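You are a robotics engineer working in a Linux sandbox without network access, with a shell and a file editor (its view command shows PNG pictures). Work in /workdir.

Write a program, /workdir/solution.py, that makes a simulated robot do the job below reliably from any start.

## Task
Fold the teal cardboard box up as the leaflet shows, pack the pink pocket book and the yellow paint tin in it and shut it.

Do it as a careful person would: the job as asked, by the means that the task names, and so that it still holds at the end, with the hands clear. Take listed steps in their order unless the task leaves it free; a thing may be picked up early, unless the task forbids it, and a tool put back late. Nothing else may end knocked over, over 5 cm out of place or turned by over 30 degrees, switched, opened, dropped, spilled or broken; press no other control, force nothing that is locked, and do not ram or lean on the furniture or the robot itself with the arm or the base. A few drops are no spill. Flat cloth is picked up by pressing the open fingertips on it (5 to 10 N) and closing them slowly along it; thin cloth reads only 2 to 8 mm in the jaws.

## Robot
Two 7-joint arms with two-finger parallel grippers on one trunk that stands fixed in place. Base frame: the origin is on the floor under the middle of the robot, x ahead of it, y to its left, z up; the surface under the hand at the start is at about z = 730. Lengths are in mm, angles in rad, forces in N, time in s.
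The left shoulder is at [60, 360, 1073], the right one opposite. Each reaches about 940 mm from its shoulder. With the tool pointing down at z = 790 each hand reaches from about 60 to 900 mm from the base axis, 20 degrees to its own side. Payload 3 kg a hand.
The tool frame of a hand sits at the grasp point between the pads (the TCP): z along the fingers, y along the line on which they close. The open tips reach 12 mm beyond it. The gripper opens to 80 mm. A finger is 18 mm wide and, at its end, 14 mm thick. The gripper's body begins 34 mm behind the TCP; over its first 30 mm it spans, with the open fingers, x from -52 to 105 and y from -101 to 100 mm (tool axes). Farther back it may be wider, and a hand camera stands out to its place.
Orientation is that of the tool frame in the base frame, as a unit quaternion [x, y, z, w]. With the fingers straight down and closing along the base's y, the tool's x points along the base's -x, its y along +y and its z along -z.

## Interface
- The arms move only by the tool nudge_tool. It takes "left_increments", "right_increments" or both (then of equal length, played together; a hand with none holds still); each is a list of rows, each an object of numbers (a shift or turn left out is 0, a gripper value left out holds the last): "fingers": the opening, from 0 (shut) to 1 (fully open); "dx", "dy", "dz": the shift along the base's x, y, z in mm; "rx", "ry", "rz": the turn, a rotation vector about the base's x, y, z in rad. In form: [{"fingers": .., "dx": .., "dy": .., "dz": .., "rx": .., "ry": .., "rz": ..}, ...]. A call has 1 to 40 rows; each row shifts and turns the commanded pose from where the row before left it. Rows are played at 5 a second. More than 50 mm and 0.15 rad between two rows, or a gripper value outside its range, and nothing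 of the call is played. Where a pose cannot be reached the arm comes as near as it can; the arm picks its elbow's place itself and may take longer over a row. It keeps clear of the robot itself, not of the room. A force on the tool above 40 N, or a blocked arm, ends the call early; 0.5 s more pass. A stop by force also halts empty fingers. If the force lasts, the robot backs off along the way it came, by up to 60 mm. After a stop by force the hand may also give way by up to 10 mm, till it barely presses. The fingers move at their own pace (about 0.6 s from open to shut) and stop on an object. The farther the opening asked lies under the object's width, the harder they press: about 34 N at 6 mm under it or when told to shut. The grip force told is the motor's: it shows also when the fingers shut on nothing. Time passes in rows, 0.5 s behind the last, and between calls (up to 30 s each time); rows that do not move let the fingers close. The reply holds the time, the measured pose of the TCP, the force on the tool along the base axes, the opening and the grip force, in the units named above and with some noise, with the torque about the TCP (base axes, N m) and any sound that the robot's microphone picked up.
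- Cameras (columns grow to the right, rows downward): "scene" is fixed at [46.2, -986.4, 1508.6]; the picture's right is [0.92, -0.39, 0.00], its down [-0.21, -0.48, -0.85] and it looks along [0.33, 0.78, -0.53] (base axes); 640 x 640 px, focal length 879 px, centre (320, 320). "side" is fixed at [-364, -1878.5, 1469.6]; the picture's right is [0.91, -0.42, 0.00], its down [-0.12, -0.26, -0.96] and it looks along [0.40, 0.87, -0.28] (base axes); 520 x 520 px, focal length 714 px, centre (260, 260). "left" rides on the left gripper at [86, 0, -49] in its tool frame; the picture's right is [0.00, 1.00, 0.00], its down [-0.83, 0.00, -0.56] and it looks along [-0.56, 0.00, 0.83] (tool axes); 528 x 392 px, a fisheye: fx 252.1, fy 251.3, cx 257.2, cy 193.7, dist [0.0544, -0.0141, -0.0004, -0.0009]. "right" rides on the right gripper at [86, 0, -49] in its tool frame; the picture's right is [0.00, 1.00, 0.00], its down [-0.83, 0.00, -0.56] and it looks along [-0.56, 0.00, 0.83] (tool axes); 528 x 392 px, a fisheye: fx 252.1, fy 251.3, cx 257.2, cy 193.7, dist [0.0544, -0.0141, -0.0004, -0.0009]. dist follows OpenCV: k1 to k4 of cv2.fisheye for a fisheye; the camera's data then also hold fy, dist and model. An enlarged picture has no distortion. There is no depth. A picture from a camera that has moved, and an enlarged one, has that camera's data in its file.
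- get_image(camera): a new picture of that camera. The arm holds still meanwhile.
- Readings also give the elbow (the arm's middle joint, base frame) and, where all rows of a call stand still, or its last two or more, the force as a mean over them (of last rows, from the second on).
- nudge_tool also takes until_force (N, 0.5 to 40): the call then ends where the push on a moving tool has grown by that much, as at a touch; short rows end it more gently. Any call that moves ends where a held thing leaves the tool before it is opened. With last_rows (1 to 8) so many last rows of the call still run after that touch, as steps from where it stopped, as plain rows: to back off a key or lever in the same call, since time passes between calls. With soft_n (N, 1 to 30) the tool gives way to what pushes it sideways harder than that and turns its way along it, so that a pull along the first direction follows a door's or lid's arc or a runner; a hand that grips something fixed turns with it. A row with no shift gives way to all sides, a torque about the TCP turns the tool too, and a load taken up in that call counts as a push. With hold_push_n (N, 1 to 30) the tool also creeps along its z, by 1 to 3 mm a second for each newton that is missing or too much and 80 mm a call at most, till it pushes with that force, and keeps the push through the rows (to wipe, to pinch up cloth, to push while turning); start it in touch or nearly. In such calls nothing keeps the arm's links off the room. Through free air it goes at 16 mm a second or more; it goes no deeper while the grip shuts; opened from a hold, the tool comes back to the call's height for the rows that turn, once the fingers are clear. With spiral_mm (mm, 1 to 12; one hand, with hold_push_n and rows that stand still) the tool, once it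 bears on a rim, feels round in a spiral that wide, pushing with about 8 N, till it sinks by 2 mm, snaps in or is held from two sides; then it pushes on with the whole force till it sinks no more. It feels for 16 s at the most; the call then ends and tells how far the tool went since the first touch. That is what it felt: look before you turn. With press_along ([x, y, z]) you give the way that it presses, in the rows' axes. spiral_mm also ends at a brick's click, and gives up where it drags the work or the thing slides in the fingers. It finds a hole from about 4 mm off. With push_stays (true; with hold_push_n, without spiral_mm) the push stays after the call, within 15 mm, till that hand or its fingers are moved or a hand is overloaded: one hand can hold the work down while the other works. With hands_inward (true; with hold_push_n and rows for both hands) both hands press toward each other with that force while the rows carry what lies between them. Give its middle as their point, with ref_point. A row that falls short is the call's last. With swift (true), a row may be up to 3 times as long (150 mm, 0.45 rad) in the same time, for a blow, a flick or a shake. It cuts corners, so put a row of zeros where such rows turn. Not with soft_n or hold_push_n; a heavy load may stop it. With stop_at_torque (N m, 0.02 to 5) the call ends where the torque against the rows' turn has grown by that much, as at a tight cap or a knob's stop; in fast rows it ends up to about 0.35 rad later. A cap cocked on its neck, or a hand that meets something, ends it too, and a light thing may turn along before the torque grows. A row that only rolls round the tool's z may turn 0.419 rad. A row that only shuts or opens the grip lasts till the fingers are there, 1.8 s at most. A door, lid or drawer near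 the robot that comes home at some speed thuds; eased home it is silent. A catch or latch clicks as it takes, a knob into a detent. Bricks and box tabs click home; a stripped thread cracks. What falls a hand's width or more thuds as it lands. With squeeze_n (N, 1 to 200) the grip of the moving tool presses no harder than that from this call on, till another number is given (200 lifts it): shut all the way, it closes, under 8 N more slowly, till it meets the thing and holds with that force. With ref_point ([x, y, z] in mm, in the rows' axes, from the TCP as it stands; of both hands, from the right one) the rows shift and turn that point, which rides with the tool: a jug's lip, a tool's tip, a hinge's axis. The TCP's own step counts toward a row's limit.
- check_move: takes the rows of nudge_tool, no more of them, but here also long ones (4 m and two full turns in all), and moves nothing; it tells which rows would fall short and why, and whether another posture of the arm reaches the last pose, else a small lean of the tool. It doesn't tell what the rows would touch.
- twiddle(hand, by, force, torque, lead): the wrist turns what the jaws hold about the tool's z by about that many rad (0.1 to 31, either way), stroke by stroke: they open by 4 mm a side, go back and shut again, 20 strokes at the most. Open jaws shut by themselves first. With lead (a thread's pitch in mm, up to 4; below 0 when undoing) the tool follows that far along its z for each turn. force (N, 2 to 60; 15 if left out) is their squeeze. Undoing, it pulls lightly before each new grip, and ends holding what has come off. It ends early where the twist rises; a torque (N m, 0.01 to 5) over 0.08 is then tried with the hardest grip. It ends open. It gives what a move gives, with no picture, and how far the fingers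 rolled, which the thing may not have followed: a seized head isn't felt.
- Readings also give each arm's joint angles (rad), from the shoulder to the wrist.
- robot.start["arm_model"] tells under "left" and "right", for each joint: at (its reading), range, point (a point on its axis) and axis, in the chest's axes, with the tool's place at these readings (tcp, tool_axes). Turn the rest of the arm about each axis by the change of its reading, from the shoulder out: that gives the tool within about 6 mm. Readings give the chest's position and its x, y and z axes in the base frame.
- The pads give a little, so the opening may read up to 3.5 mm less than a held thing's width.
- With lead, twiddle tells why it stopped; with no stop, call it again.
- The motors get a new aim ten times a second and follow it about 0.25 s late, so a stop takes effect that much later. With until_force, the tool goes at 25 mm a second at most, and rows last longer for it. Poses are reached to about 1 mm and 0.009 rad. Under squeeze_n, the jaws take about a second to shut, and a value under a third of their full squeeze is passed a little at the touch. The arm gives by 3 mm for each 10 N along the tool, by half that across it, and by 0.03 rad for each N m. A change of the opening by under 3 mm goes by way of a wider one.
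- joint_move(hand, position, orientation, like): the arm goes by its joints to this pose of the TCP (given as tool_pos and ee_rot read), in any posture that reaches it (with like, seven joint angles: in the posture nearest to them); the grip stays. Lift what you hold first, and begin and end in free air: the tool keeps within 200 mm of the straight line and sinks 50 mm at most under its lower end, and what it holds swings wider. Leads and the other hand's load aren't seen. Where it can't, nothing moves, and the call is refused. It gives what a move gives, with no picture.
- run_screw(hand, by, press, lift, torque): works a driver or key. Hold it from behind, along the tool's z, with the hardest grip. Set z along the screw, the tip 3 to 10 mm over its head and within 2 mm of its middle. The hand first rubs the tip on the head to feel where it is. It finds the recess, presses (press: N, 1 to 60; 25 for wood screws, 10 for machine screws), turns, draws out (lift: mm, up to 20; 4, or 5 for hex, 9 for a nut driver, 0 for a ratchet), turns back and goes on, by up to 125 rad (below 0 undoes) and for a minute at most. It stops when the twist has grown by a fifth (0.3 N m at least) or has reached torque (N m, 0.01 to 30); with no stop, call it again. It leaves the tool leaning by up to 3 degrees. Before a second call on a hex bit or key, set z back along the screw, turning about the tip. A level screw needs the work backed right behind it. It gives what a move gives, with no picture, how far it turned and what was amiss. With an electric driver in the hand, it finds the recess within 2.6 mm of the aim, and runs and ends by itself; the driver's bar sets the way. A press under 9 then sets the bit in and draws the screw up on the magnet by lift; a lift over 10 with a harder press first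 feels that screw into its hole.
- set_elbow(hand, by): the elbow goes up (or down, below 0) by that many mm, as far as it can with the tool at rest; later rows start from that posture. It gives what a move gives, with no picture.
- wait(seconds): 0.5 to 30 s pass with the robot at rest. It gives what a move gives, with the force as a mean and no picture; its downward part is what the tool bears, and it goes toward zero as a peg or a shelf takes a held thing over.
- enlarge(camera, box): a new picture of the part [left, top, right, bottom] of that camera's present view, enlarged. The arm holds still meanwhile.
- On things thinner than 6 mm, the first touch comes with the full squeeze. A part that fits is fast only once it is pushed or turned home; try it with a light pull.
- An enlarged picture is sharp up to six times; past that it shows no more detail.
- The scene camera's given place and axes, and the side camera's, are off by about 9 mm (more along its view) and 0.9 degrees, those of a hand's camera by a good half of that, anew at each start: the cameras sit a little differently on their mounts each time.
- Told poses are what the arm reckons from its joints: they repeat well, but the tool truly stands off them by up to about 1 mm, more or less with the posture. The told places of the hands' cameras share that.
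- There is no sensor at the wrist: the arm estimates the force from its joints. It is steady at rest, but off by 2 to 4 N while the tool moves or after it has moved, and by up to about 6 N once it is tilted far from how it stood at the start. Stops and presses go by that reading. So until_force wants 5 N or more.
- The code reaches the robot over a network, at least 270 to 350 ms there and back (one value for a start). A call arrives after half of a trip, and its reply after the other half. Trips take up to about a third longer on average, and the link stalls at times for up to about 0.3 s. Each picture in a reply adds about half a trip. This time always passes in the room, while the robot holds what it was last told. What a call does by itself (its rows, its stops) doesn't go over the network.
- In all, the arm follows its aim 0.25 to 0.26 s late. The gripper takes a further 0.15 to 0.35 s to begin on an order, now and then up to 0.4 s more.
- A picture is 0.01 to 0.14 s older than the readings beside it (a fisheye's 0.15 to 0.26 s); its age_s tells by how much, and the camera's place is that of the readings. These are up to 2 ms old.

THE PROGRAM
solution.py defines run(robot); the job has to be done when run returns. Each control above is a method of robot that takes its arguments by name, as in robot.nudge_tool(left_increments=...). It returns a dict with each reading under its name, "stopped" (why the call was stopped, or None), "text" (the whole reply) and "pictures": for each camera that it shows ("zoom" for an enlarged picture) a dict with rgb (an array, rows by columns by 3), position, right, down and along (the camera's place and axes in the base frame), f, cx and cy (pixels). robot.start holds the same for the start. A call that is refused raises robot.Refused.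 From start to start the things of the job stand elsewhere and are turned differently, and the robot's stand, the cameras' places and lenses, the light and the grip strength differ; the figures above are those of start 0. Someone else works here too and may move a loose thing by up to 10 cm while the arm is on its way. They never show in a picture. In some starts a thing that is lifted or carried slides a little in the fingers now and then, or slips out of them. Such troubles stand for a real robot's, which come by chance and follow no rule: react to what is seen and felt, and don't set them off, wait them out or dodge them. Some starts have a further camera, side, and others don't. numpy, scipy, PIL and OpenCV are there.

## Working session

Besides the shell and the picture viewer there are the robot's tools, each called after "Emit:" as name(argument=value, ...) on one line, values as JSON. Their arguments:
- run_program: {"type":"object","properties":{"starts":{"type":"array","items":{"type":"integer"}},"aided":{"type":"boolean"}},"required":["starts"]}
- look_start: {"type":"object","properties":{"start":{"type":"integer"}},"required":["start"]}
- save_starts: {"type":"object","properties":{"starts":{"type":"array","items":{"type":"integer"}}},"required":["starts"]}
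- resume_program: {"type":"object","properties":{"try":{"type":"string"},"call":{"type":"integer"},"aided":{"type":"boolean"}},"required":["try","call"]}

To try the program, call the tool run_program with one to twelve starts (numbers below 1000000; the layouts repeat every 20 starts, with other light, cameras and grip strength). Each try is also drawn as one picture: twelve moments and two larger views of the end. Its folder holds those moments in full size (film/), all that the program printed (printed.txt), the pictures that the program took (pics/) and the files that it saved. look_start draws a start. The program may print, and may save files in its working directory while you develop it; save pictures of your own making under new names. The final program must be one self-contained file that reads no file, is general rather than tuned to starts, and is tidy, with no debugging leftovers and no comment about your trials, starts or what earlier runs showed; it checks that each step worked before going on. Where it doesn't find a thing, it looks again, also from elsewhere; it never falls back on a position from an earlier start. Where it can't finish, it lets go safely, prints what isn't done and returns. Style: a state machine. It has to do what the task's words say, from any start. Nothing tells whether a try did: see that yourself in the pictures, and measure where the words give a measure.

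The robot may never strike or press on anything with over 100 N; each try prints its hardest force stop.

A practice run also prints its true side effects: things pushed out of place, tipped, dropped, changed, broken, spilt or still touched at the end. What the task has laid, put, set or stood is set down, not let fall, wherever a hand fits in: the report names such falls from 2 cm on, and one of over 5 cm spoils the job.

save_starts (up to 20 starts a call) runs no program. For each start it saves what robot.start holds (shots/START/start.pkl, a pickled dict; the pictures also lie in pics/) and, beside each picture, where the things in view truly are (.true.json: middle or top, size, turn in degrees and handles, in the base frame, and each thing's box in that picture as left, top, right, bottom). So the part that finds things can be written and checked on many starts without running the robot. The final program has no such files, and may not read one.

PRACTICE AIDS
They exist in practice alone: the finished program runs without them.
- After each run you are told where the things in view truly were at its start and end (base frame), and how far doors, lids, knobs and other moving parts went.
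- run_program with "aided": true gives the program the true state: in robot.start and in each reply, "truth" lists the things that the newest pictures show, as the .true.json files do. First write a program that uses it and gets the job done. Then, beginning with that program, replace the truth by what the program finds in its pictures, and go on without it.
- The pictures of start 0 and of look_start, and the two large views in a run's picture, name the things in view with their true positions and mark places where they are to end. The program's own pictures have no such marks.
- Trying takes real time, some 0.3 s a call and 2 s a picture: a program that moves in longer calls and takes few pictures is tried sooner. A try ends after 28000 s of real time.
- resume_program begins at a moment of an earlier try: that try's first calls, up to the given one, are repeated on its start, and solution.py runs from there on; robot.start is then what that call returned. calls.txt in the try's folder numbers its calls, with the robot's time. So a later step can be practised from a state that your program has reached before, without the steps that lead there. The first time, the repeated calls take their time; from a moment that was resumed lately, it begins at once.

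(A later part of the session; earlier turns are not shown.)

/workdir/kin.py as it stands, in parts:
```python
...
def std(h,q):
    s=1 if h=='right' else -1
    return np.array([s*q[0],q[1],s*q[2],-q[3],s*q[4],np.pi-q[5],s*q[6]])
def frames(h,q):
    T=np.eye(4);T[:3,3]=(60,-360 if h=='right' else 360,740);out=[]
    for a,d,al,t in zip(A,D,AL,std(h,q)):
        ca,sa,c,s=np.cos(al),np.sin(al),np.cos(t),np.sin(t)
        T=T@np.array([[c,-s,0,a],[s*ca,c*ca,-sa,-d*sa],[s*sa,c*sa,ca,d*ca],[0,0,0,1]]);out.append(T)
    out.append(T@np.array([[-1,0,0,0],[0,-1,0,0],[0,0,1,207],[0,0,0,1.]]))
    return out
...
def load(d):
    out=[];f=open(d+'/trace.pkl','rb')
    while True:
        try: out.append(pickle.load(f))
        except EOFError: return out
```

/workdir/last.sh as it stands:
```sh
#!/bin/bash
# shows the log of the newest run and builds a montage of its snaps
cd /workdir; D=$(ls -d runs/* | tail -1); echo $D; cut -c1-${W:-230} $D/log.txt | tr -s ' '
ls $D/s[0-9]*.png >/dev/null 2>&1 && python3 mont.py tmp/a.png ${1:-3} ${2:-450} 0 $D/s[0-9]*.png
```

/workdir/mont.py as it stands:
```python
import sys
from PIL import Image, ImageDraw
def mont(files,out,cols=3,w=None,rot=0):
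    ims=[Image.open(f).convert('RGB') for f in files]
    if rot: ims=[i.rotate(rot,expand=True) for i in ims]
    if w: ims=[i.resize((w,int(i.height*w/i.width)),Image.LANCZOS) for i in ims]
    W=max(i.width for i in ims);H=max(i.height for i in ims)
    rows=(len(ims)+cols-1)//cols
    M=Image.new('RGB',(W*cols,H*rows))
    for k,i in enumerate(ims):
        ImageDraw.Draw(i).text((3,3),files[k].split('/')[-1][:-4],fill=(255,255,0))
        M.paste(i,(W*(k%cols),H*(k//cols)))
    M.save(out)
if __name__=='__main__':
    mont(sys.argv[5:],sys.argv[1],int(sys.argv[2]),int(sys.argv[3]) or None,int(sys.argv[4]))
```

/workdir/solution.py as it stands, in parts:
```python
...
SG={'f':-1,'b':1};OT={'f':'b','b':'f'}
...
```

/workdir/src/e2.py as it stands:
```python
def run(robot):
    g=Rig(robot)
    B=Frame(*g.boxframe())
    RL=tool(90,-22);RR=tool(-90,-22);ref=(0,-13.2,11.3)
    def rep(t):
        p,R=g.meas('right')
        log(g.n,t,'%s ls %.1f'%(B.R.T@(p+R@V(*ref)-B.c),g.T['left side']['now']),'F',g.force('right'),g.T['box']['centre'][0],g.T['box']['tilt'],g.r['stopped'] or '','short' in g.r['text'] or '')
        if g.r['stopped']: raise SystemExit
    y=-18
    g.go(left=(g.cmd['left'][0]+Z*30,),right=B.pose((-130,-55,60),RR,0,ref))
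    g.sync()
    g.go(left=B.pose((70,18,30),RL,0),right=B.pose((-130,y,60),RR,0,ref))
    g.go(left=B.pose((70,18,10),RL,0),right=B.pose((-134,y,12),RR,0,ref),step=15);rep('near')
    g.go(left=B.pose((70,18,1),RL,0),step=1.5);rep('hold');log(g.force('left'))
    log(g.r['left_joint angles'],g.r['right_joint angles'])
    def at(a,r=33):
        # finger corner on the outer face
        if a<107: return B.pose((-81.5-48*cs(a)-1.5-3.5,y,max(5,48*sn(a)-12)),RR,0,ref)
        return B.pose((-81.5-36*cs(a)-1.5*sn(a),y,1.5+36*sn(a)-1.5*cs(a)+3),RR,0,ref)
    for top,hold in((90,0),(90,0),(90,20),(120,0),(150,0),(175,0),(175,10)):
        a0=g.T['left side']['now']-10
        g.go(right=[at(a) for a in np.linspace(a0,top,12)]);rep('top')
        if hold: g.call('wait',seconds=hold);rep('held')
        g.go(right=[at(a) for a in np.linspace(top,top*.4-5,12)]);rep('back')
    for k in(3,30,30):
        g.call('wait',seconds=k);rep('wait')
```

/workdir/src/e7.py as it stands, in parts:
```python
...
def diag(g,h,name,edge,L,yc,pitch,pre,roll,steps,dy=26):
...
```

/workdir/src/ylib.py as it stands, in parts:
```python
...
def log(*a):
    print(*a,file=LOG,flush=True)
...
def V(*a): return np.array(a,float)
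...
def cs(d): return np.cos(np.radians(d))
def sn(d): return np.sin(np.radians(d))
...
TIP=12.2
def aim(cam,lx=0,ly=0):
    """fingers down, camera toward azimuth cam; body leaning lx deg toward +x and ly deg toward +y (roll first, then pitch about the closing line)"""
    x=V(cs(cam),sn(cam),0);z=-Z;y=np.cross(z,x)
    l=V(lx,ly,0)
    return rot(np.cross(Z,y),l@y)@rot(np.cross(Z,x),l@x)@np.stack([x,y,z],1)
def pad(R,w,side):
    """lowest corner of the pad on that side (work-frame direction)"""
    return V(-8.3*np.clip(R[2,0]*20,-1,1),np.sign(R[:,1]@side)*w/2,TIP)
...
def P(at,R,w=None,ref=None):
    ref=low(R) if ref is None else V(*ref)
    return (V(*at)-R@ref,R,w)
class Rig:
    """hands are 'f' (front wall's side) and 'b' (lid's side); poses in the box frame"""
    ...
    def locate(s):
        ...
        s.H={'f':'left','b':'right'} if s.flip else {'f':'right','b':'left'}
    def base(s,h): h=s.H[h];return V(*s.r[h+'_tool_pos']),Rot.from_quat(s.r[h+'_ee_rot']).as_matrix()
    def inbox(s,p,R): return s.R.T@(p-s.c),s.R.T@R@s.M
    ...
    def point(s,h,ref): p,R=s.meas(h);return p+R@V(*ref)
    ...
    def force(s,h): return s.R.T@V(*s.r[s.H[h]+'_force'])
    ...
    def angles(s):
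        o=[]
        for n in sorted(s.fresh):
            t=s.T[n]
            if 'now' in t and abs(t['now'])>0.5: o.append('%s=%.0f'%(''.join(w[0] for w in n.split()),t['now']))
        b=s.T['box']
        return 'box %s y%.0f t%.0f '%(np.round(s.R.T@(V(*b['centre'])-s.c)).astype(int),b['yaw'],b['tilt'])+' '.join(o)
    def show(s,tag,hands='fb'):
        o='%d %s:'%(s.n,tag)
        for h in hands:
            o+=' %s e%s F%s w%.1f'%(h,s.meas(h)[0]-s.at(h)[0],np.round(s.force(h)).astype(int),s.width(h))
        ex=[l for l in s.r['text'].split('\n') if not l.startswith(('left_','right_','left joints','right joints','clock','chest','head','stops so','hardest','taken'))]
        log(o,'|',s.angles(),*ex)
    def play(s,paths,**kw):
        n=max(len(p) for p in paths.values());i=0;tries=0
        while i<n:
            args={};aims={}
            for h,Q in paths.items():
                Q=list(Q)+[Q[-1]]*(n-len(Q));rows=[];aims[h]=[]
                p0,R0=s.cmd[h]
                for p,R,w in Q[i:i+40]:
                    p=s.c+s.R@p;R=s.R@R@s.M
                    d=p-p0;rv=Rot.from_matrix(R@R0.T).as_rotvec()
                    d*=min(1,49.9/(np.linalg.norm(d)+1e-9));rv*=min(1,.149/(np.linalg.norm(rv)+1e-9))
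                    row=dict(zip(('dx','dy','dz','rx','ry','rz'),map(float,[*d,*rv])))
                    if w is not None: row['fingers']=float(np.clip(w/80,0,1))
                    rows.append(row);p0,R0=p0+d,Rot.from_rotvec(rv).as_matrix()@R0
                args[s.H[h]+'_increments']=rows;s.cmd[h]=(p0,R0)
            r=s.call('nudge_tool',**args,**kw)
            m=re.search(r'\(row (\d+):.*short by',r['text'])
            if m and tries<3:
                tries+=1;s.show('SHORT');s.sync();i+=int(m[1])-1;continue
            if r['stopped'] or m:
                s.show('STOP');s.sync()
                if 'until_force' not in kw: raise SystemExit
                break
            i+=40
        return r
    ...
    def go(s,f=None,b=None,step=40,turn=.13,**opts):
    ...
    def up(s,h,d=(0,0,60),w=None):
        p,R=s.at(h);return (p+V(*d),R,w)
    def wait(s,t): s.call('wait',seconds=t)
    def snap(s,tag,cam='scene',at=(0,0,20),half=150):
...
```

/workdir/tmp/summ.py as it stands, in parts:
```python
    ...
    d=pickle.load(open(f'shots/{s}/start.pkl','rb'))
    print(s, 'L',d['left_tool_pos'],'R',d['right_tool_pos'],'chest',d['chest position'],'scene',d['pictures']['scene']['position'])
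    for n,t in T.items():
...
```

```bash
cd /workdir; cat > tmp/comp.py <<'E'
import sys,glob;sys.path.insert(0,'.')
from kin import *
from scipy.optimize import least_squares
def jac(h,q):
    F=frames(h,q);T=F[-1]
    return np.array([np.r_[np.cross(f[:3,2],T[:3,3]-f[:3,3])/1000,f[:3,2]] for f in F[:7]]).T
S=[]
for d in sorted(glob.glob('runs/*')):
    try: tr=load(d)
    except Exception: continue
    prev=None
    for name,k,r in tr:
        if 'left_tool_pos' not in r: continue
        ok=name in('nudge_tool','wait') and not r['stopped'] and 'short' not in r['text'] and not any(x in k for x in('hold_push_n','soft_n','until_force','ref_point'))
        if prev is not None and ok:
            for h in('left','right'):
                rows=k.get(h+'_increments',[])
                p=np.array(prev[h+'_tool_pos']);R=Rot.from_quat(prev[h+'_ee_rot'])
                for w in rows:
                    p=p+[w.get('dx',0),w.get('dy',0),w.get('dz',0)];R=Rot.from_rotvec([w.get('rx',0),w.get('ry',0),w.get('rz',0)])*R
                de=np.r_[(np.array(r[h+'_tool_pos'])-p)/1000,(Rot.from_quat(r[h+'_ee_rot'])*R.inv()).as_rotvec()]
                W1=np.r_[r[h+'_force'],r[h+'_torque']];W0=np.r_[prev[h+'_force'],prev[h+'_torque']]
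                if np.linalg.norm((W1-W0)[:3])>6: S.append((de,jac(h,r[h+'_joint angles']),W1,jac(h,prev[h+'_joint angles']),W0,d))
        prev=r if ok else None
print(len(S))
sc=np.r_[[1000]*3,[200]*3]
def C(J,x):
    Kq=np.diag(np.exp(x[:7]));Kx=np.diag(np.repeat(np.exp(x[7:9]),3))
    return J@np.linalg.inv(Kq+J.T@Kx@J)@J.T
def res(x): return np.concatenate([(de-(C(J1,x)@W1-C(J0,x)@W0))*sc for de,J1,W1,J0,W0,d in S])
x0=np.log([600,600,600,600,250,150,50,300,5.])
o=least_squares(res,x0,loss='soft_l1');print(np.exp(o.x),res(o.x).reshape(-1,6).std(0),np.median(abs(res(o.x).reshape(-1,6)),0))
for s in S[::6]: print(s[5][5:8],s[0]*sc,(C(s[1],o.x)@s[2]-C(s[3],o.x)@s[4])*sc,(s[2]-s[4])[:3])
print(C(S[-1][1],o.x)[:3,:3]*1000)
E
python3 tmp/comp.py
```

```text
129
[3.38e+17 5.14e+01 3.76e+02 1.49e+02 4.99e+01 7.30e+02 1.84e+01 1.54e+03 7.40e+01] [0.68 0.68 0.88 0.61 1.25 0.6 ] [0.52 0.44 0.52 0.36 0.61 0.37]
016 [ 0.5  -0.4   5.3   0.04 -0.66 -0.45] [-0.58 -0.05  4.64 -0.12 -0.57  0.18] [-4.7  2.6 11.3]
016 [  2.36   0.44 -10.37   1.06   1.78   0.05] [ 3.37 -0.22 -8.81  1.68  2.7  -0.79] [ 15.3   3.4 -32.1]
022 [-2.35 -0.77  1.63 -0.08  2.17  0.86] [-1.65 -0.18  1.88 -0.2  -0.19 -0.24] [-6.5 -0.5  7.7]
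022 [-3.08 -0.43 -4.78  0.55  1.06  0.96] [-2.01 -1.23 -5.71 -0.05  1.71  0.59] [ -1.9  -1.5 -12.9]
022 [-0.88  0.77 -1.68 -0.79 -0.42 -0.87] [-0.47 -0.22 -3.42 -0.04  0.97 -0.17] [ 1.1  0.5 -7.8]
024 [ 1.31 -0.99 10.4  -0.26 -0.76  0.61] [ 1.13 -0.28  9.17  0.41 -2.42  0.59] [-3.3  4.5 23.3]
024 [-4.54 -0.42 -3.02  0.42  2.77 -0.72] [-4.28 -0.36 -2.79  0.18  1.5  -0.52] [-9.   0.4 -3.9]
025 [ 0.32  0.71 10.2   0.56 -0.09 -0.15] [-0.13  0.71  9.21  1.24 -1.04 -0.35] [-4.5 -4.4 21.4]
026 [-0.8   1.   -2.9   0.24  1.42 -0.01] [ 0.36  0.58 -2.87  0.01  0.31 -0.34] [ 3.6 -0.8 -6.5]
026 [-1.1   1.5  -4.7  -0.05  2.84  0.28] [-1.26  0.61 -4.79  0.15  0.95 -0.24] [-0.1 -0.3 -9.5]
026 [-4.22 -2.07  0.98  0.21  1.42 -1.14] [-3.92 -1.43  0.17 -0.05  0.77 -0.12] [-9.  -2.   1.7]
026 [-0.36  0.51 -4.01 -0.    0.    0.27] [-0.84  0.25 -3.53  0.06  0.33  0.1 ] [-0.5 -0.4 -7.5]
026 [ 0.27 -0.58  5.02 -0.79 -0.78  0.44] [ 0.27 -0.57  5.97  0.27 -0.68  0.35] [-3.3  2.  13.2]
026 [-4.14 -1.4   0.27 -0.43  1.6  -0.43] [-3.38 -0.61 -0.24  0.16  1.13 -0.19] [-9.1  2.9  1.7]
027 [ 4.23 -0.15  2.99 -0.17 -1.42 -0.82] [ 3.36  0.1   3.74 -0.08 -1.33  0.23] [ 6.9 -1.2  6.2]
027 [-2.6   0.57 -4.62  0.78  0.82  0.  ] [-2.34  0.28 -4.17  0.27  0.96 -0.15] [-3.7  0.  -7.9]
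027 [-5.1   0.28 -6.28  1.82  0.15 -1.2 ] [-4.96  0.68 -5.49  0.86  1.47 -0.81] [-11.3   4.1  -8.8]
033 [ 0.3   0.2   2.9   0.14 -0.63  0.47] [-0.15  0.15  3.25 -0.42 -0.97  0.31] [-2.9 -0.7  9. ]
033 [ 2.26  0.96  0.1   0.62 -0.49 -0.37] [ 1.33  1.65  0.17  0.57 -0.41  0.13] [ 4.1  5.4 -1. ]
033 [-1.66  3.46 -0.1   0.25  0.2   0.87] [-2.39  2.59  0.59  0.29  0.43 -0.18] [-6.3  7.1  2. ]
033 [ 0.8  -0.6  -3.1   0.01 -0.57 -0.  ] [ 0.27 -0.34 -2.55 -0.24  0.36  0.29] [ 2.  -0.1 -6.7]
035 [-0.05  0.97  7.16 -1.42 -0.67  0.07] [ 0.08 -0.5   7.1  -0.36 -1.83 -0.15] [-4.7 -4.2 18.7]
[[ 0.41 -0.01  0.11]
 [-0.01  0.35  0.04]
 [ 0.11  0.04  0.4 ]]
```

```bash
cd /workdir; cat > src/s2.py <<'E'
SH=6
NOSE=V(-8.7,0,TIP)
def az(d): return np.degrees(np.arctan2(d[1],d[0]))
def down(F,z0,z1): return [40,F(z0+30),12,F(z0+7),3,F(z0+1),1.5,F(z1)]
def press(g,h,x,y,R,w=50,high=70):
    H=lambda z:P((x,y,z),R,w)
    return [H(high)]+down(H,3,-4.5)
def fold(g,h,hinge,d,L,top=145,hold=10,lean=-2,other=None,high=70,pre=4,ov=9):
    hinge=V(*hinge,0);o=OT[h]
    def F(r,z,l=lean): return P(hinge+d*r+Z*z,aim(az(d),*(l*d[:2])),SH,NOSE)
    def rz(): p=g.point(h,NOSE)-hinge;return V(p@d,p[2])
    k=0.27*(g.R@d)[0]
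    g.go(**{h:[F(L+5,high)]+down(lambda z:F(L+5,z),0,-2.5)},**({o:other} if other else {}));g.show('down')
    z0=rz()[1]
    g.go(**{h:[F(L+5,z0-.8),2,F(L,z0-.8),1.5,F(L-pre,z0-.8-k*pre)]});g.show('edge');e,z=rz();log('z0 %.1f edge %.1f %.1f'%(z0,e,z))
    def arc(a,p,ov=0,l=lean): return F(e-L+(L-p)*cs(a)+1.5*sn(a),z0+max(-3,(L-p)*sn(a)-k*p*cs(a)+1.5*(1-cs(a))-ov-.8),l)
    g.go(**{h:[arc(a,pre) for a in np.arange(2,43,4)]});g.show('picked')
    g.go(**{h:[arc(a,pre/2) for a in(36,28,20)]+[F(e+2,z0+12),F(e+3,z0+5)]});g.show('rest')
    g.go(**{h:[arc(16,0,ov),arc(16,pre/2,ov)]+[arc(a,np.interp(a,(30,75),(pre,0)),ov) for a in range(16,90,6)]});g.show('up')
    def over(a): return F(e-L+(L-ov)*cs(a)+1.5*sn(a),z0+1.5+(L-ov)*sn(a)-1.5*cs(a),np.interp(a,(90,130),(lean,6)))
    def angle(): r,z=rz()-(e-L,z0+1.5);return np.degrees(np.arctan2(z,r)+1.5/np.hypot(r,z))
    g.go(**{h:[over(a) for a in range(94,141,8)]});g.show('134 %.1f'%angle())
    for a in top:
        g.go(**{h:over(a)});g.show('%d %.1f'%(a,angle()))
    g.wait(hold);g.show('held %.1f'%angle())
    g.go(**{h:[over(a) for a in range(top[-1]-10,65,-10)]+[F(22,high)]});g.show('end')
E
cat > src/e11.py <<'E'
def run(robot):
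    g=Rig(robot)
    g.go(f=[g.up('f'),P((-55,-20,70),aim(180,-6),50)],b=[P((100,120,150),aim(90),SH),P((140,20,70),aim(0),SH)])
    for h in 'bf':
        s=SG[h];g.locate()
        fold(g,h,(81.5*s,20*s),s*X,48,top=(142,148,154),other=press(g,OT[h],-50*s,-20*s,aim(az(-s*X),-4*s)))
        g.go(**{OT[h]:g.up(OT[h],(0,0,75))})
    g.show('done');g.snap('end')
E
cat src/ylib.py src/s2.py src/e11.py > solution.py
```

```text
(no output)
```

Emit:
resume_program(try="033_start16", call=4, aided=true)

```text
start 16: the program crashed; ended at 15 s after 1 calls; force stops 0; side effects: none; picture: runs/036_start16/film.png
truly, at the start (base frame, mm): teal cardboard box middle [464.0, -48.0, 731.0], turned 3.0 degrees; pink pocket book middle [451.0, 388.0, 740.0], turned 88.0 degrees; teal cardboard box inside top [464.0, -47.0, 733.0], turned 3.0 degrees; yellow paint tin middle [569.0, 335.0, 739.0], turned -33.0 degrees; teal cardboard box right front ear middle [574.0, -145.0, 731.0], turned to -0.0 degrees (shut 90.0, open 0.0); teal cardboard box front wall middle [469.0, -149.0, 731.0], turned to -0.0 degrees (shut 90.0, open 0.0); teal cardboard box wall top middle [470.0, -176.0, 731.0], turned to -0.0 degrees (shut 90.0, open 0.0); teal cardboard box inner wall middle [472.0, -203.0, 731.0], turned to 0.0 degrees (shut 90.0, open 0.0); teal cardboard box right side middle [569.0, -43.0, 731.0], turned to -0.0 degrees (shut 90.0, open 0.0); teal cardboard box left front ear middle [364.0, -156.0, 731.0], turned to -0.0 degrees (shut 90.0, open 0.0); teal cardboard box left side middle [358.0, -54.0, 731.0], turned to -0.0 degrees (shut 90.0, open 0.0); teal cardboard box right back ear middle [564.0, 57.0, 731.0], turned to 0.0 degrees (shut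 90.0, open 0.0); teal cardboard box back wall middle [459.0, 52.0, 731.0], turned to -0.0 degrees (shut 90.0, open 0.0); teal cardboard box lid flap middle [449.0, 239.0, 731.0], turned to 0.0 degrees (shut 90.0, open 0.0); box leaflet middle [810.0, -33.0, 863.0], turned -80.0 degrees; teal cardboard box lid middle [454.0, 148.0, 731.0], turned to 0.0 degrees (shut 90.0, open 0.0)
truly, at the end (base frame, mm): teal cardboard box middle [495.0, -48.0, 731.0], turned 5.0 degrees; pink pocket book middle [451.0, 388.0, 740.0], turned 88.0 degrees; teal cardboard box inside top [494.0, -46.0, 733.0], turned 5.0 degrees; yellow paint tin middle [569.0, 335.0, 739.0], turned -33.0 degrees; teal cardboard box right side middle [600.0, -38.0, 732.0], turned to 0.1 degrees (shut 90.0, open 0.0); teal cardboard box left side middle [389.0, -58.0, 732.0], turned to 0.1 degrees (shut 90.0, open 0.0); teal cardboard box right back ear middle [590.0, 61.0, 732.0], turned to 0.1 degrees (shut 90.0, open 0.0); teal cardboard box front wall middle [504.0, -149.0, 732.0], turned to 0.0 degrees (shut 90.0, open 0.0); teal cardboard box left front ear middle [399.0, -160.0, 732.0], turned to 0.0 degrees (shut 90.0, open 0.0); teal cardboard box wall top middle [506.0, -176.0, 732.0], turned to -0.0 degrees (shut 90.0, open 0.0); teal cardboard box right front ear middle [609.0, -141.0, 732.0], turned to 0.0 degrees (shut 90.0, open 0.0); teal cardboard box back wall middle [485.0, 52.0, 731.0], turned to 0.0 degrees (shut 90.0, open 0.0); teal cardboard box left back ear middle [380.0, 42.0, 732.0], turned to 0.1 degrees (shut 90.0, open 0.0); teal cardboard box inner wall middle [509.0, -203.0, 732.0], turned to -0.0 degrees (shut 90.0, open 0.0); box leaflet middle [810.0, -33.0,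 863.0], turned -80.0 degrees; teal cardboard box right lid wing middle [571.0, 159.0, 732.0], turned to 0.0 degrees (shut 90.0, open 0.0)
truly, parts that move: teal cardboard box right front ear turns from 90 (shut) to 0 (open) degrees: -0 at the start, -0 to -0 on the way, 0 at the end; teal cardboard box front wall turns from 90 (shut) to 0 (open) degrees: -0 at the start, -0 to -0 on the way, 0 at the end; teal cardboard box wall top turns from 90 (shut) to 0 (open) degrees: -0 at the start, -0 to -0 on the way, -0 at the end; teal cardboard box inner wall turns from 90 (shut) to 0 (open) degrees: 0 at the start, 0 to 0 on the way, -0 at the end; teal cardboard box right side turns from 90 (shut) to 0 (open) degrees: -0 at the start, -0 to 0.1 on the way, 0.1 at the end; teal cardboard box left front ear turns from 90 (shut) to 0 (open) degrees: -0 at the start, -0 to -0 on the way, 0 at the end; teal cardboard box left side turns from 90 (shut) to 0 (open) degrees: -0 at the start, -0 to 0.1 on the way, 0.1 at the end; teal cardboard box right back ear turns from 90 (shut) to 0 (open) degrees: 0 at the start, 0 to 0.1 on the way, 0.1 at the end
Traceback (most recent call last):
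  File "solution.py", line 167, in run
    s=SG[h];g.locate()
      ^^
NameError: name 'SG' is not defined. Did you mean: 'SH'?
```

```bash
cd /workdir; ./last.sh
```

```text
runs/036_start16
```

```bash
cd /workdir; echo "SG={'f':-1,'b':1};OT={'f':'b','b':'f'}" >> src/ylib.py
cat > mock.py <<'E'
"""dry run of solution.py against a kinematic stand-in, to catch Python errors"""
import sys,os,pickle,runpy,numpy as np
from scipy.spatial.transform import Rotation as Rot
st=pickle.load(open('/workdir/shots/16/start.pkl','rb'))
import json
tr=json.load(open('/workdir/shots/16/pics/000_scene.true.json'))['things']
for n in('left back ear','left lid wing','right lid wing'): tr.append({'name':'teal cardboard box '+n,'now':0,'pivot':[0,0,0]})
class R:
    class Refused(Exception): pass
    def __init__(s): s.start=dict(st,truth=tr);s.s={k:v for k,v in s.start.items() if k!='pictures'};s.s.update(text='',stopped=None);s.t=0
    def nudge_tool(s,**k):
        for h in('left','right'):
            for w in k.get(h+'_increments',[]):
                s.s[h+'_tool_pos']=np.array(s.s[h+'_tool_pos'])+[w.get(a,0) for a in('dx','dy','dz')]
                s.s[h+'_ee_rot']=(Rot.from_rotvec([w.get(a,0) for a in('rx','ry','rz')])*Rot.from_quat(s.s[h+'_ee_rot'])).as_quat()
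                if 'fingers' in w: s.s[h+'_width']=80*w['fingers']
        s.t+=.9+.2*max(len(k.get(h+'_increments',[])) for h in('left','right'))
        return dict(s.s)
    def wait(s,seconds): s.t+=seconds;return dict(s.s)
    def get_image(s,camera): return {'pictures':{camera:st['pictures'].get(camera,st['pictures']['scene'])},'text':'','stopped':None}
    def enlarge(s,camera,box): return {'pictures':{'zoom':st['pictures']['scene']},'text':'','stopped':None}
os.makedirs('/tmp/mock',exist_ok=True);os.chdir('/tmp/mock')
r=R();runpy.run_path('/workdir/solution.py')['run'](r);print('mock ok, %.0f s'%r.t)
E
cat > mk.sh <<'E'
#!/bin/bash
cd /workdir; cat $(for f in "$@"; do echo src/$f.py; done) > solution.py; python3 mock.py 2>&1 | tail -5
E
chmod +x mk.sh; ./mk.sh ylib s2 e11
```

```text
mock ok, 74 s
```

Emit:
resume_program(try="033_start16", call=4, aided=true)

```text
start 16: the program ran to its end; ended at 85 s after 27 calls; force stops 0; side effects: none; picture: runs/037_start16/film.png
truly, at the start (base frame, mm): teal cardboard box middle [464.0, -48.0, 731.0], turned 3.0 degrees; pink pocket book middle [451.0, 388.0, 740.0], turned 88.0 degrees; teal cardboard box inside top [464.0, -47.0, 733.0], turned 3.0 degrees; yellow paint tin middle [569.0, 335.0, 739.0], turned -33.0 degrees; teal cardboard box right front ear middle [574.0, -145.0, 731.0], turned to -0.0 degrees (shut 90.0, open 0.0); teal cardboard box front wall middle [469.0, -149.0, 731.0], turned to -0.0 degrees (shut 90.0, open 0.0); teal cardboard box wall top middle [470.0, -176.0, 731.0], turned to -0.0 degrees (shut 90.0, open 0.0); teal cardboard box inner wall middle [472.0, -203.0, 731.0], turned to 0.0 degrees (shut 90.0, open 0.0); teal cardboard box right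 side middle [569.0, -43.0, 731.0], turned to -0.0 degrees (shut 90.0, open 0.0); teal cardboard box left front ear middle [364.0, -156.0, 731.0], turned to -0.0 degrees (shut 90.0, open 0.0); teal cardboard box left side middle [358.0, -54.0, 731.0], turned to -0.0 degrees (shut 90.0, open 0.0); teal cardboard box right back ear middle [564.0, 57.0, 731.0], turned to 0.0 degrees (shut 90.0, open 0.0); teal cardboard box back wall middle [459.0, 52.0, 731.0], turned to -0.0 degrees (shut 90.0, open 0.0); teal cardboard box lid flap middle [449.0, 239.0, 731.0], turned to 0.0 degrees (shut 90.0, open 0.0); box leaflet middle [810.0, -33.0, 863.0], turned -80.0 degrees; teal cardboard box lid middle [454.0, 148.0, 731.0], turned to 0.0 degrees (shut 90.0, open 0.0)
truly, at the end (base frame, mm): teal cardboard box middle [495.0, -48.0, 731.0], turned 6.0 degrees; pink pocket book middle [451.0, 388.0, 740.0], turned 88.0 degrees; teal cardboard box inside top [495.0, -46.0, 733.0], turned 6.0 degrees; yellow paint tin middle [569.0, 335.0, 739.0], turned -33.0 degrees; teal cardboard box right side middle [578.0, -39.0, 756.0], turned to 86.0 degrees (shut 90.0, open 0.0); teal cardboard box left side middle [390.0, -59.0, 732.0], turned to 0.0 degrees (shut 90.0, open 0.0); teal cardboard box right back ear middle [572.0, 61.0, 755.0], turned to -10.4 degrees (shut 90.0, open 0.0); teal cardboard box left front ear middle [401.0, -161.0, 732.0], turned to 0.0 degrees (shut 90.0, open 0.0); teal cardboard box back wall middle [484.0, 52.0, 732.0], turned to 0.1 degrees (shut 90.0, open 0.0); teal cardboard box right front ear middle [594.0, -140.0, 755.0], turned to -10.4 degrees (shut 90.0, open 0.0); teal cardboard box left back ear middle [380.0, 40.0, 732.0], turned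 to 0.1 degrees (shut 90.0, open 0.0); teal cardboard box front wall middle [506.0, -148.0, 732.0], turned to 0.0 degrees (shut 90.0, open 0.0); teal cardboard box wall top middle [509.0, -175.0, 732.0], turned to -0.0 degrees (shut 90.0, open 0.0); teal cardboard box inner wall middle [512.0, -202.0, 732.0], turned to -0.0 degrees (shut 90.0, open 0.0); teal cardboard box lid middle [474.0, 147.0, 732.0], turned to -0.1 degrees (shut 90.0, open 0.0); teal cardboard box right lid wing middle [568.0, 161.0, 732.0], turned to 0.0 degrees (shut 90.0, open 0.0)
truly, parts that move: teal cardboard box right front ear turns from 90 (shut) to 0 (open) degrees: -0 at the start, -24 to -0 on the way, -10.4 at the end; teal cardboard box front wall turns from 90 (shut) to 0 (open) degrees: -0 at the start, -0 to -0 on the way, 0 at the end; teal cardboard box wall top turns from 90 (shut) to 0 (open) degrees: -0 at the start, -0 to -0 on the way, -0 at the end; teal cardboard box inner wall turns from 90 (shut) to 0 (open) degrees: 0 at the start, 0 to 0 on the way, -0 at the end; teal cardboard box right side turns from 90 (shut) to 0 (open) degrees: -0 at the start, -0 to 144.7 on the way, 86 at the end; teal cardboard box left front ear turns from 90 (shut) to 0 (open) degrees: -0 at the start, -0 to -0 on the way, 0 at the end; teal cardboard box left side turns from 90 (shut) to 0 (open) degrees: -0 at the start, -0 to 0.4 on the way, 0 at the end; teal cardboard box right back ear turns from 90 (shut) to 0 (open) degrees: 0 at the start, -24 to 0.1 on the way, -10.4 at the end
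```

```bash
cd /workdir; ./last.sh
```

```text
runs/037_start16
2 down: f e[0.4 0.1 7.2] F[-5 -3 16] w49.9 b e[ 1.1 -0.9 3. ] F[-1 4 5] w5.8 | box [0 0 1] y5 t0 
3 edge: f e[0.4 0.2 7.2] F[-5 -3 16] w49.9 b e[ 4.2 -0.1 1.9] F[10 4 2] w6.0 | box [0 0 1] y5 t0 
z0 0.5 edge 48.3 0.5
4 picked: f e[-0.2 0.9 7.3] F[-6 -3 18] w49.9 b e[ 0.3 -0.1 -0.3] F[1 2 1] w6.0 | box [-2 1 1] y6 t0 rs=5
5 rest: f e[-0.2 0.9 7.3] F[-5 -1 18] w49.9 b e[ 0.4 -1. -0.3] F[0 2 1] w6.0 | box [-1 1 1] y6 t0 rs=5
6 up: f e[-0.4 1.1 7.3] F[-4 -1 16] w49.9 b e[ 2.9 -0.4 2. ] F[5 1 4] w6.0 | box [-2 1 1] y6 t0 rs=83
7 134 130.5: f e[-0.4 1.1 7.3] F[-4 -1 16] w49.9 b e[ 1.7 -0.7 1.6] F[3 1 4] w6.2 | box [-2 1 1] y6 t0 rs=128
8 142 136.8: f e[-0.3 1.1 7.3] F[-4 -1 16] w49.9 b e[ 2.4 -0.7 2.6] F[4 1 4] w6.0 | box [-2 1 1] y6 t0 rbe=-1 rfe=-1 rs=135
9 148 140.0: f e[-0.3 1.1 7.3] F[-4 0 15] w49.9 b e[ 3.5 -0.8 4.2] F[4 2 9] w6.0 | box [-2 1 1] y6 t0 rbe=-5 rfe=-5 rs=138
10 154 144.2: f e[-0.3 1.1 7.3] F[-3 -1 16] w49.9 b e[ 3.6 -0.8 5.6] F[ 5 2 13] w6.0 | box [-2 1 1] y6 t0 rbe=-15 rfe=-15 rs=142
11 held 146.7: f e[-0.2 1.1 7.3] F[-3 0 15] w49.9 b e[ 2.5 -0.9 4.3] F[ 4 2 10] w6.0 | box [-2 1 1] y6 t0 rbe=-24 rfe=-24 rs=145
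12 end: f e[-0.1 1.1 7.3] F[-3 0 15] w49.9 b e[ 0.7 -0.7 -0.2] F[2 3 1] w6.0 | box [-2 1 1] y6 t0 rbe=-10 rfe=-10 rs=86
14 down: f e[ 0.4 -0.2 2.5] F[-1 -1 7] w6.0 b e[ 1.1 -0.6 7.4] F[-3 7 18] w50.2 | box [0 0 1] y6 t0 rbe=-10 rfe=-10 rs=86
15 edge: f e[-2.4 -1. 0.6] F[-6 0 0] w6.5 b e[ 2.6 -1.3 7.3] F[-1 4 17] w50.2 | box [ 2 -1 1] y6 t0 rbe=-10 rfe=-10 rs=86
z0 0.1 edge 46.4 0.9
16 picked: f e[-0.4 -0.5 1.3] F[-1 0 0] w6.2 b e[ 3.9 -1.4 7.3] F[ 2 4 16] w50.2 | box [ 3 -1 1] y6 t0 rbe=-10 rfe=-10 rs=86
17 rest: f e[-0.4 0. 1.3] F[1 0 0] w6.2 b e[ 3.9 -1.4 7.3] F[ 2 3 17] w50.2 | box [ 3 -1 1] y6 t0 rbe=-10 rfe=-10 rs=86
18 up: f e[-0.4 -0.9 1. ] F[-2 1 1] w6.2 b e[ 3.9 -1.5 7.3] F[ 2 4 17] w50.2 | box [ 3 -1 1] y6 t0 rbe=-10 rfe=-10 rs=86
19 134 132.2: f e[-0.5 -0.7 1.2] F[0 0 1] w6.2 b e[ 3.8 -1.5 7.4] F[ 2 2 15] w50.2 | box [ 3 -1 1] y6 t0 rbe=-10 rfe=-10 rs=86
20 142 140.0: f e[-0.7 -0.7 1.2] F[0 1 1] w6.2 b e[ 3.8 -1.5 7.3] F[ 2 3 16] w50.2 | box [ 3 -1 1] y6 t0 rbe=-10 rfe=-10 rs=86
21 148 145.9: f e[-0.3 -0.3 1.5] F[1 1 1] w6.2 b e[ 3.8 -1.5 7.3] F[ 2 3 16] w50.2 | box [ 3 -1 1] y6 t0 rbe=-10 rfe=-10 rs=86
22 154 153.0: f e[ 0.3 -0.3 0.9] F[ 1 -1 0] w6.2 b e[ 3.8 -1.5 7.3] F[ 2 3 16] w50.2 | box [ 3 -1 1] y6 t0 rbe=-10 rfe=-10 rs=86
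23 held 152.7: f e[ 0.2 -0.3 1.1] F[0 0 0] w6.2 b e[ 3.7 -1.6 7.3] F[ 1 2 16] w50.2 | box [ 3 -1 1] y6 t0 rbe=-10 rfe=-10 rs=86
24 end: f e[-0.2 -0.7 0.9] F[0 1 1] w6.2 b e[ 3.7 -1.6 7.4] F[ 2 3 15] w50.2 | box [ 3 -1 1] y6 t0 rbe=-10 rfe=-10 rs=86
25 done: f e[-0. -0.7 0.9] F[1 0 1] w6.2 b e[ 0.6 0.2 -0.7] F[ 0 2 -1] w50.4 | box [ 2 -1 1] y6 t0 rbe=-10 rfe=-10 rs=86
```

```bash
cd /workdir; cat > src/e12.py <<'E'
def run(robot):
    g=Rig(robot)
    g.go(f=[g.up('f'),P((-140,-20,30),aim(180),SH)],b=[P((100,120,150),aim(90),SH),P((50,20,70),aim(0,4),50)])
    H=lambda z,x=0:P((50+x,20,z),aim(0,4),50)
    g.go(b=down(H,3,-8))
    def trial(tag,R,ref,pre,dz,w=SH,step=3.5):
        g.locate()
        F=lambda r,z:P((-81.5-r,-20,z),R,w,ref)
        rz=lambda:V(-81.5-g.point('f',ref)[0],g.point('f',ref)[2])
        g.go(f=[F(53,12),3,F(53,1),1.5,F(53,-dz),2,F(48,-dz),1.5,F(48-pre,-dz+.27*pre)]);a=rz();Fa=g.force('f')
        g.go(f=F(48-pre-.5,9+.27*pre),step=step);b=rz();an=g.a('left side');Fb=g.force('f')
        g.wait(2);an2=g.a('left side')
        log(tag,'pre',pre,'dz',dz,'edge',a,np.round(Fa),'lift',b,np.round(Fb),'ang',an,an2,'slip %.1f'%(b[1]-48*sn(an)),g.angles()[:16])
        g.go(f=F(53,12))
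    for lean in(-6,-2,0,2):
        for pre,dz in((4,2),(7,2)):
            trial('narrow %d'%lean,aim(180,-lean),NOSE,pre,dz)
    g.go(f=P((-160,-20,20),aim(-90),SH))
    for lean in(-6,-2,0):
        for pre,dz in((4,2),(7,2)):
            R=aim(-90,-lean);trial('outer %d'%lean,R,pad(R,27+SH,X),pre,dz)
E
./mk.sh ylib s2 e12
```

```text
mock ok, 132 s
```

Emit:
resume_program(try="033_start16", call=4, aided=true)

```text
start 16: the program ran to its end; ended at 31 s after 7 calls; force stops 1, the hardest at 40 N; side effects: bx is still touched; picture: runs/038_start16/film.png
truly, at the start (base frame, mm): teal cardboard box middle [464.0, -48.0, 731.0], turned 3.0 degrees; pink pocket book middle [451.0, 388.0, 740.0], turned 88.0 degrees; teal cardboard box inside top [464.0, -47.0, 733.0], turned 3.0 degrees; yellow paint tin middle [569.0, 335.0, 739.0], turned -33.0 degrees; teal cardboard box right front ear middle [574.0, -145.0, 731.0], turned to -0.0 degrees (shut 90.0, open 0.0); teal cardboard box front wall middle [469.0, -149.0, 731.0], turned to -0.0 degrees (shut 90.0, open 0.0); teal cardboard box wall top middle [470.0, -176.0, 731.0], turned to -0.0 degrees (shut 90.0, open 0.0); teal cardboard box inner wall middle [472.0, -203.0, 731.0], turned to 0.0 degrees (shut 90.0, open 0.0); teal cardboard box right side middle [569.0, -43.0, 731.0], turned to -0.0 degrees (shut 90.0, open 0.0); teal cardboard box left front ear middle [364.0, -156.0, 731.0], turned to -0.0 degrees (shut 90.0, open 0.0); teal cardboard box left side middle [358.0, -54.0, 731.0], turned to -0.0 degrees (shut 90.0, open 0.0); teal cardboard box right back ear middle [564.0, 57.0, 731.0], turned to 0.0 degrees (shut 90.0, open 0.0); teal cardboard box back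 wall middle [459.0, 52.0, 731.0], turned to -0.0 degrees (shut 90.0, open 0.0); teal cardboard box lid flap middle [449.0, 239.0, 731.0], turned to 0.0 degrees (shut 90.0, open 0.0); box leaflet middle [810.0, -33.0, 863.0], turned -80.0 degrees; teal cardboard box lid middle [454.0, 148.0, 731.0], turned to 0.0 degrees (shut 90.0, open 0.0)
truly, at the end (base frame, mm): teal cardboard box middle [496.0, -49.0, 731.0], turned 5.0 degrees; pink pocket book middle [451.0, 388.0, 740.0], turned 88.0 degrees; teal cardboard box inside top [496.0, -47.0, 733.0], turned 5.0 degrees; yellow paint tin middle [569.0, 335.0, 739.0], turned -33.0 degrees; teal cardboard box left side middle [390.0, -59.0, 732.0], turned to 0.1 degrees (shut 90.0, open 0.0); teal cardboard box right side middle [601.0, -39.0, 732.0], turned to 0.1 degrees (shut 90.0, open 0.0); teal cardboard box left front ear middle [400.0, -161.0, 732.0], turned to 0.0 degrees (shut 90.0, open 0.0); teal cardboard box back wall middle [487.0, 51.0, 731.0], turned to 0.0 degrees (shut 90.0, open 0.0); teal cardboard box right back ear middle [592.0, 60.0, 732.0], turned to 0.1 degrees (shut 90.0, open 0.0); teal cardboard box left back ear middle [382.0, 41.0, 732.0], turned to 0.1 degrees (shut 90.0, open 0.0); teal cardboard box front wall middle [505.0, -149.0, 732.0], turned to 0.0 degrees (shut 90.0, open 0.0); teal cardboard box right front ear middle [610.0, -141.0, 732.0], turned to 0.0 degrees (shut 90.0, open 0.0); teal cardboard box wall top middle [507.0, -177.0, 732.0], turned to -0.0 degrees (shut 90.0, open 0.0); teal cardboard box inner wall middle [510.0, -203.0, 732.0], turned to -0.0 degrees (shut 90.0, open 0.0); teal cardboard box lid middle [478.0, 146.0, 731.0], turned to -0.0 degrees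 (shut 90.0, open 0.0); teal cardboard box right lid wing middle [572.0, 158.0, 732.0], turned to 0.0 degrees (shut 90.0, open 0.0)
truly, parts that move: teal cardboard box right front ear turns from 90 (shut) to 0 (open) degrees: -0 at the start, -0 to -0 on the way, 0 at the end; teal cardboard box front wall turns from 90 (shut) to 0 (open) degrees: -0 at the start, -0 to -0 on the way, 0 at the end; teal cardboard box wall top turns from 90 (shut) to 0 (open) degrees: -0 at the start, -0 to -0 on the way, -0 at the end; teal cardboard box inner wall turns from 90 (shut) to 0 (open) degrees: 0 at the start, 0 to 0 on the way, -0 at the end; teal cardboard box right side turns from 90 (shut) to 0 (open) degrees: -0 at the start, -0 to 0.1 on the way, 0.1 at the end; teal cardboard box left front ear turns from 90 (shut) to 0 (open) degrees: -0 at the start, -0 to -0 on the way, 0 at the end; teal cardboard box left side turns from 90 (shut) to 0 (open) degrees: -0 at the start, -0 to 0.1 on the way, 0.1 at the end; teal cardboard box right back ear turns from 90 (shut) to 0 (open) degrees: 0 at the start, 0 to 0.1 on the way, 0.1 at the end
```

```bash
cd /workdir; ./last.sh
```

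```text
runs/038_start16
narrow -6 pre 4 dz 2 edge [51.5 0. ] [-4. 1. 8.] lift [50.8 9.2] [-1. 1. 1.] ang 0.1 0.1 slip 9.1 box [ 0 -1 1] y
7 STOP: f e[-9.4 -0.3 0.2] F[ 1 -1 1] w6.0 b e[ 1.4 -2.2 11.3] F[1 2 2] w50.4 | box [1 0 1] y5 t0 stopped in row 15 (right hand): the force on the tool passed its limit at 40 N (the readings are from after the stop); the comman
```

```bash
cd /workdir; python3 - <<'E'
from kin import *
for name,k,r in load('runs/038_start16'):
    print(name,[(len(v),np.round(sum(np.array([[w.get(a,0) for a in('dx','dy','dz','rx','ry','rz')] for w in v])),2)) for a,v in k.items() if 'incr' in a])
    print('   ',' | '.join(l for l in r['text'].split('\n') if not l.startswith(('left','chest','head')))[:700])
E
```

```text
nudge_tool [(18, array([-124.92,   -9.94,   12.6 ,   -0.31,    0.13,   -1.85])), (18, array([  82.38, -176.46,   30.55,   -0.06,    0.05,   -1.53]))]
    clock: 14.8 | right_tool_pos: [357.6, -82.1, 772.5] | right_ee_rot: [-0.046, 0.999, 0.0, 0.0] | right_force: [-0.1, 0.9, 0.6] | right_torque: [0.15, -0.06, 0.15] | right_width: 6.0 | right_finger_force: 0.0 | right_joint angles: [0.86, 0.326, -0.075, 2.66, 0.147, 0.157, 0.552] | right_elbow: [182.1, -228.0, 1346.1] | right joints allow a turn about the tool's z of: [2.269, -5.236]
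nudge_tool [(14, array([  0.,   0., -78.,   0.,  -0.,   0.]))]
    clock: 18.4 | right_tool_pos: [357.4, -81.6, 772.7] | right_ee_rot: [-0.046, 0.999, -0.001, 0.001] | right_force: [-0.2, 0.7, 0.9] | right_torque: [0.1, -0.07, 0.06] | right_width: 6.0 | right_finger_force: 0.0 | right_joint angles: [0.859, 0.326, -0.075, 2.66, 0.147, 0.157, 0.552] | right_elbow: [182.1, -228.0, 1346.1]
nudge_tool [(13, array([  7.21,   0.62, -30.08,  -0.01,   0.1 ,  -0.  ]))]
    clock: 21.8 | right_tool_pos: [356.9, -81.7, 743.0] | right_ee_rot: [-0.047, 0.998, -0.002, -0.048] | right_force: [-3.9, 0.6, 8.0] | right_torque: [-0.03, -0.15, 0.07] | right_width: 6.0 | right_finger_force: 0.1 | right_joint angles: [0.73, 0.426, 0.037, 2.587, 0.218, 0.209, 0.452] | right_elbow: [211.0, -220.8, 1327.0] | right joints allow a turn about the tool's z of: [0.0, -3.142]
nudge_tool [(4, array([ 0.5 ,  0.05, 11.  ,  0.  , -0.  ,  0.  ]))]
    clock: 23.5 | right_tool_pos: [357.6, -82.1, 752.2] | right_ee_rot: [-0.047, 0.998, -0.002, -0.048] | right_force: [-0.7, 0.8, 0.7] | right_torque: [0.01, -0.06, -0.1] | right_width: 6.0 | right_finger_force: 0.1 | right_joint angles: [0.735, 0.396, 0.03, 2.595, 0.213, 0.232, 0.457] | right_elbow: [205.0, -225.9, 1333.0] | right joints allow a turn about the tool's z of: [0.349, -3.491]
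wait []
    clock: 26.3 | right_tool_pos: [357.6, -82.0, 752.1] | right_ee_rot: [-0.047, 0.998, -0.002, -0.048] | right_force: [-0.8, 0.6, 1.7] | right_mean force: [-0.71, 0.67, 1.66] | right_torque: [0.04, -0.12, -0.06] | right_width: 6.0 | right_finger_force: 0.0 | right_joint angles: [0.735, 0.396, 0.03, 2.595, 0.215, 0.232, 0.457] | right_elbow: [205.0, -225.9, 1333.0]
nudge_tool [(1, array([-9.46, -0.87,  1.92, -0.  ,  0.  ,  0.  ]))]
    clock: 27.4 | right_tool_pos: [348.3, -82.8, 753.4] | right_ee_rot: [-0.047, 0.998, -0.002, -0.048] | right_force: [1.0, -0.1, 0.5] | right_torque: [0.21, 0.0, 0.02] | right_width: 6.0 | right_finger_force: 0.1 | right_joint angles: [0.744, 0.382, 0.037, 2.62, 0.22, 0.218, 0.468] | right_elbow: [201.0, -226.1, 1335.0] | right joints allow a turn about the tool's z of: [2.269, -5.061]
nudge_tool [(15, array([ 12.19,   0.53, -12.11,  -0.  ,   0.  ,  -0.  ]))]
    clock: 31.1 | right_tool_pos: [358.3, -81.9, 743.1] | right_ee_rot: [-0.046, 0.998, -0.002, -0.048] | right_force: [1.3, -0.5, 0.8] | right_torque: [0.1, 0.15, -0.07] | right_width: 6.0 | right_finger_force: 0.0 | right_joint angles: [0.73, 0.426, 0.035, 2.585, 0.216, 0.209, 0.456] | right_elbow: [212.0, -220.9, 1326.8] | right joints allow a turn about the tool's z of: [2.269, -3.491] | stops so far: 1, the hardest at 40 N | stopped in row 15 (right hand): the force on the tool passed its limit at 40 N (the readings are from after the stop); the commanded pose is now the measured one
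```

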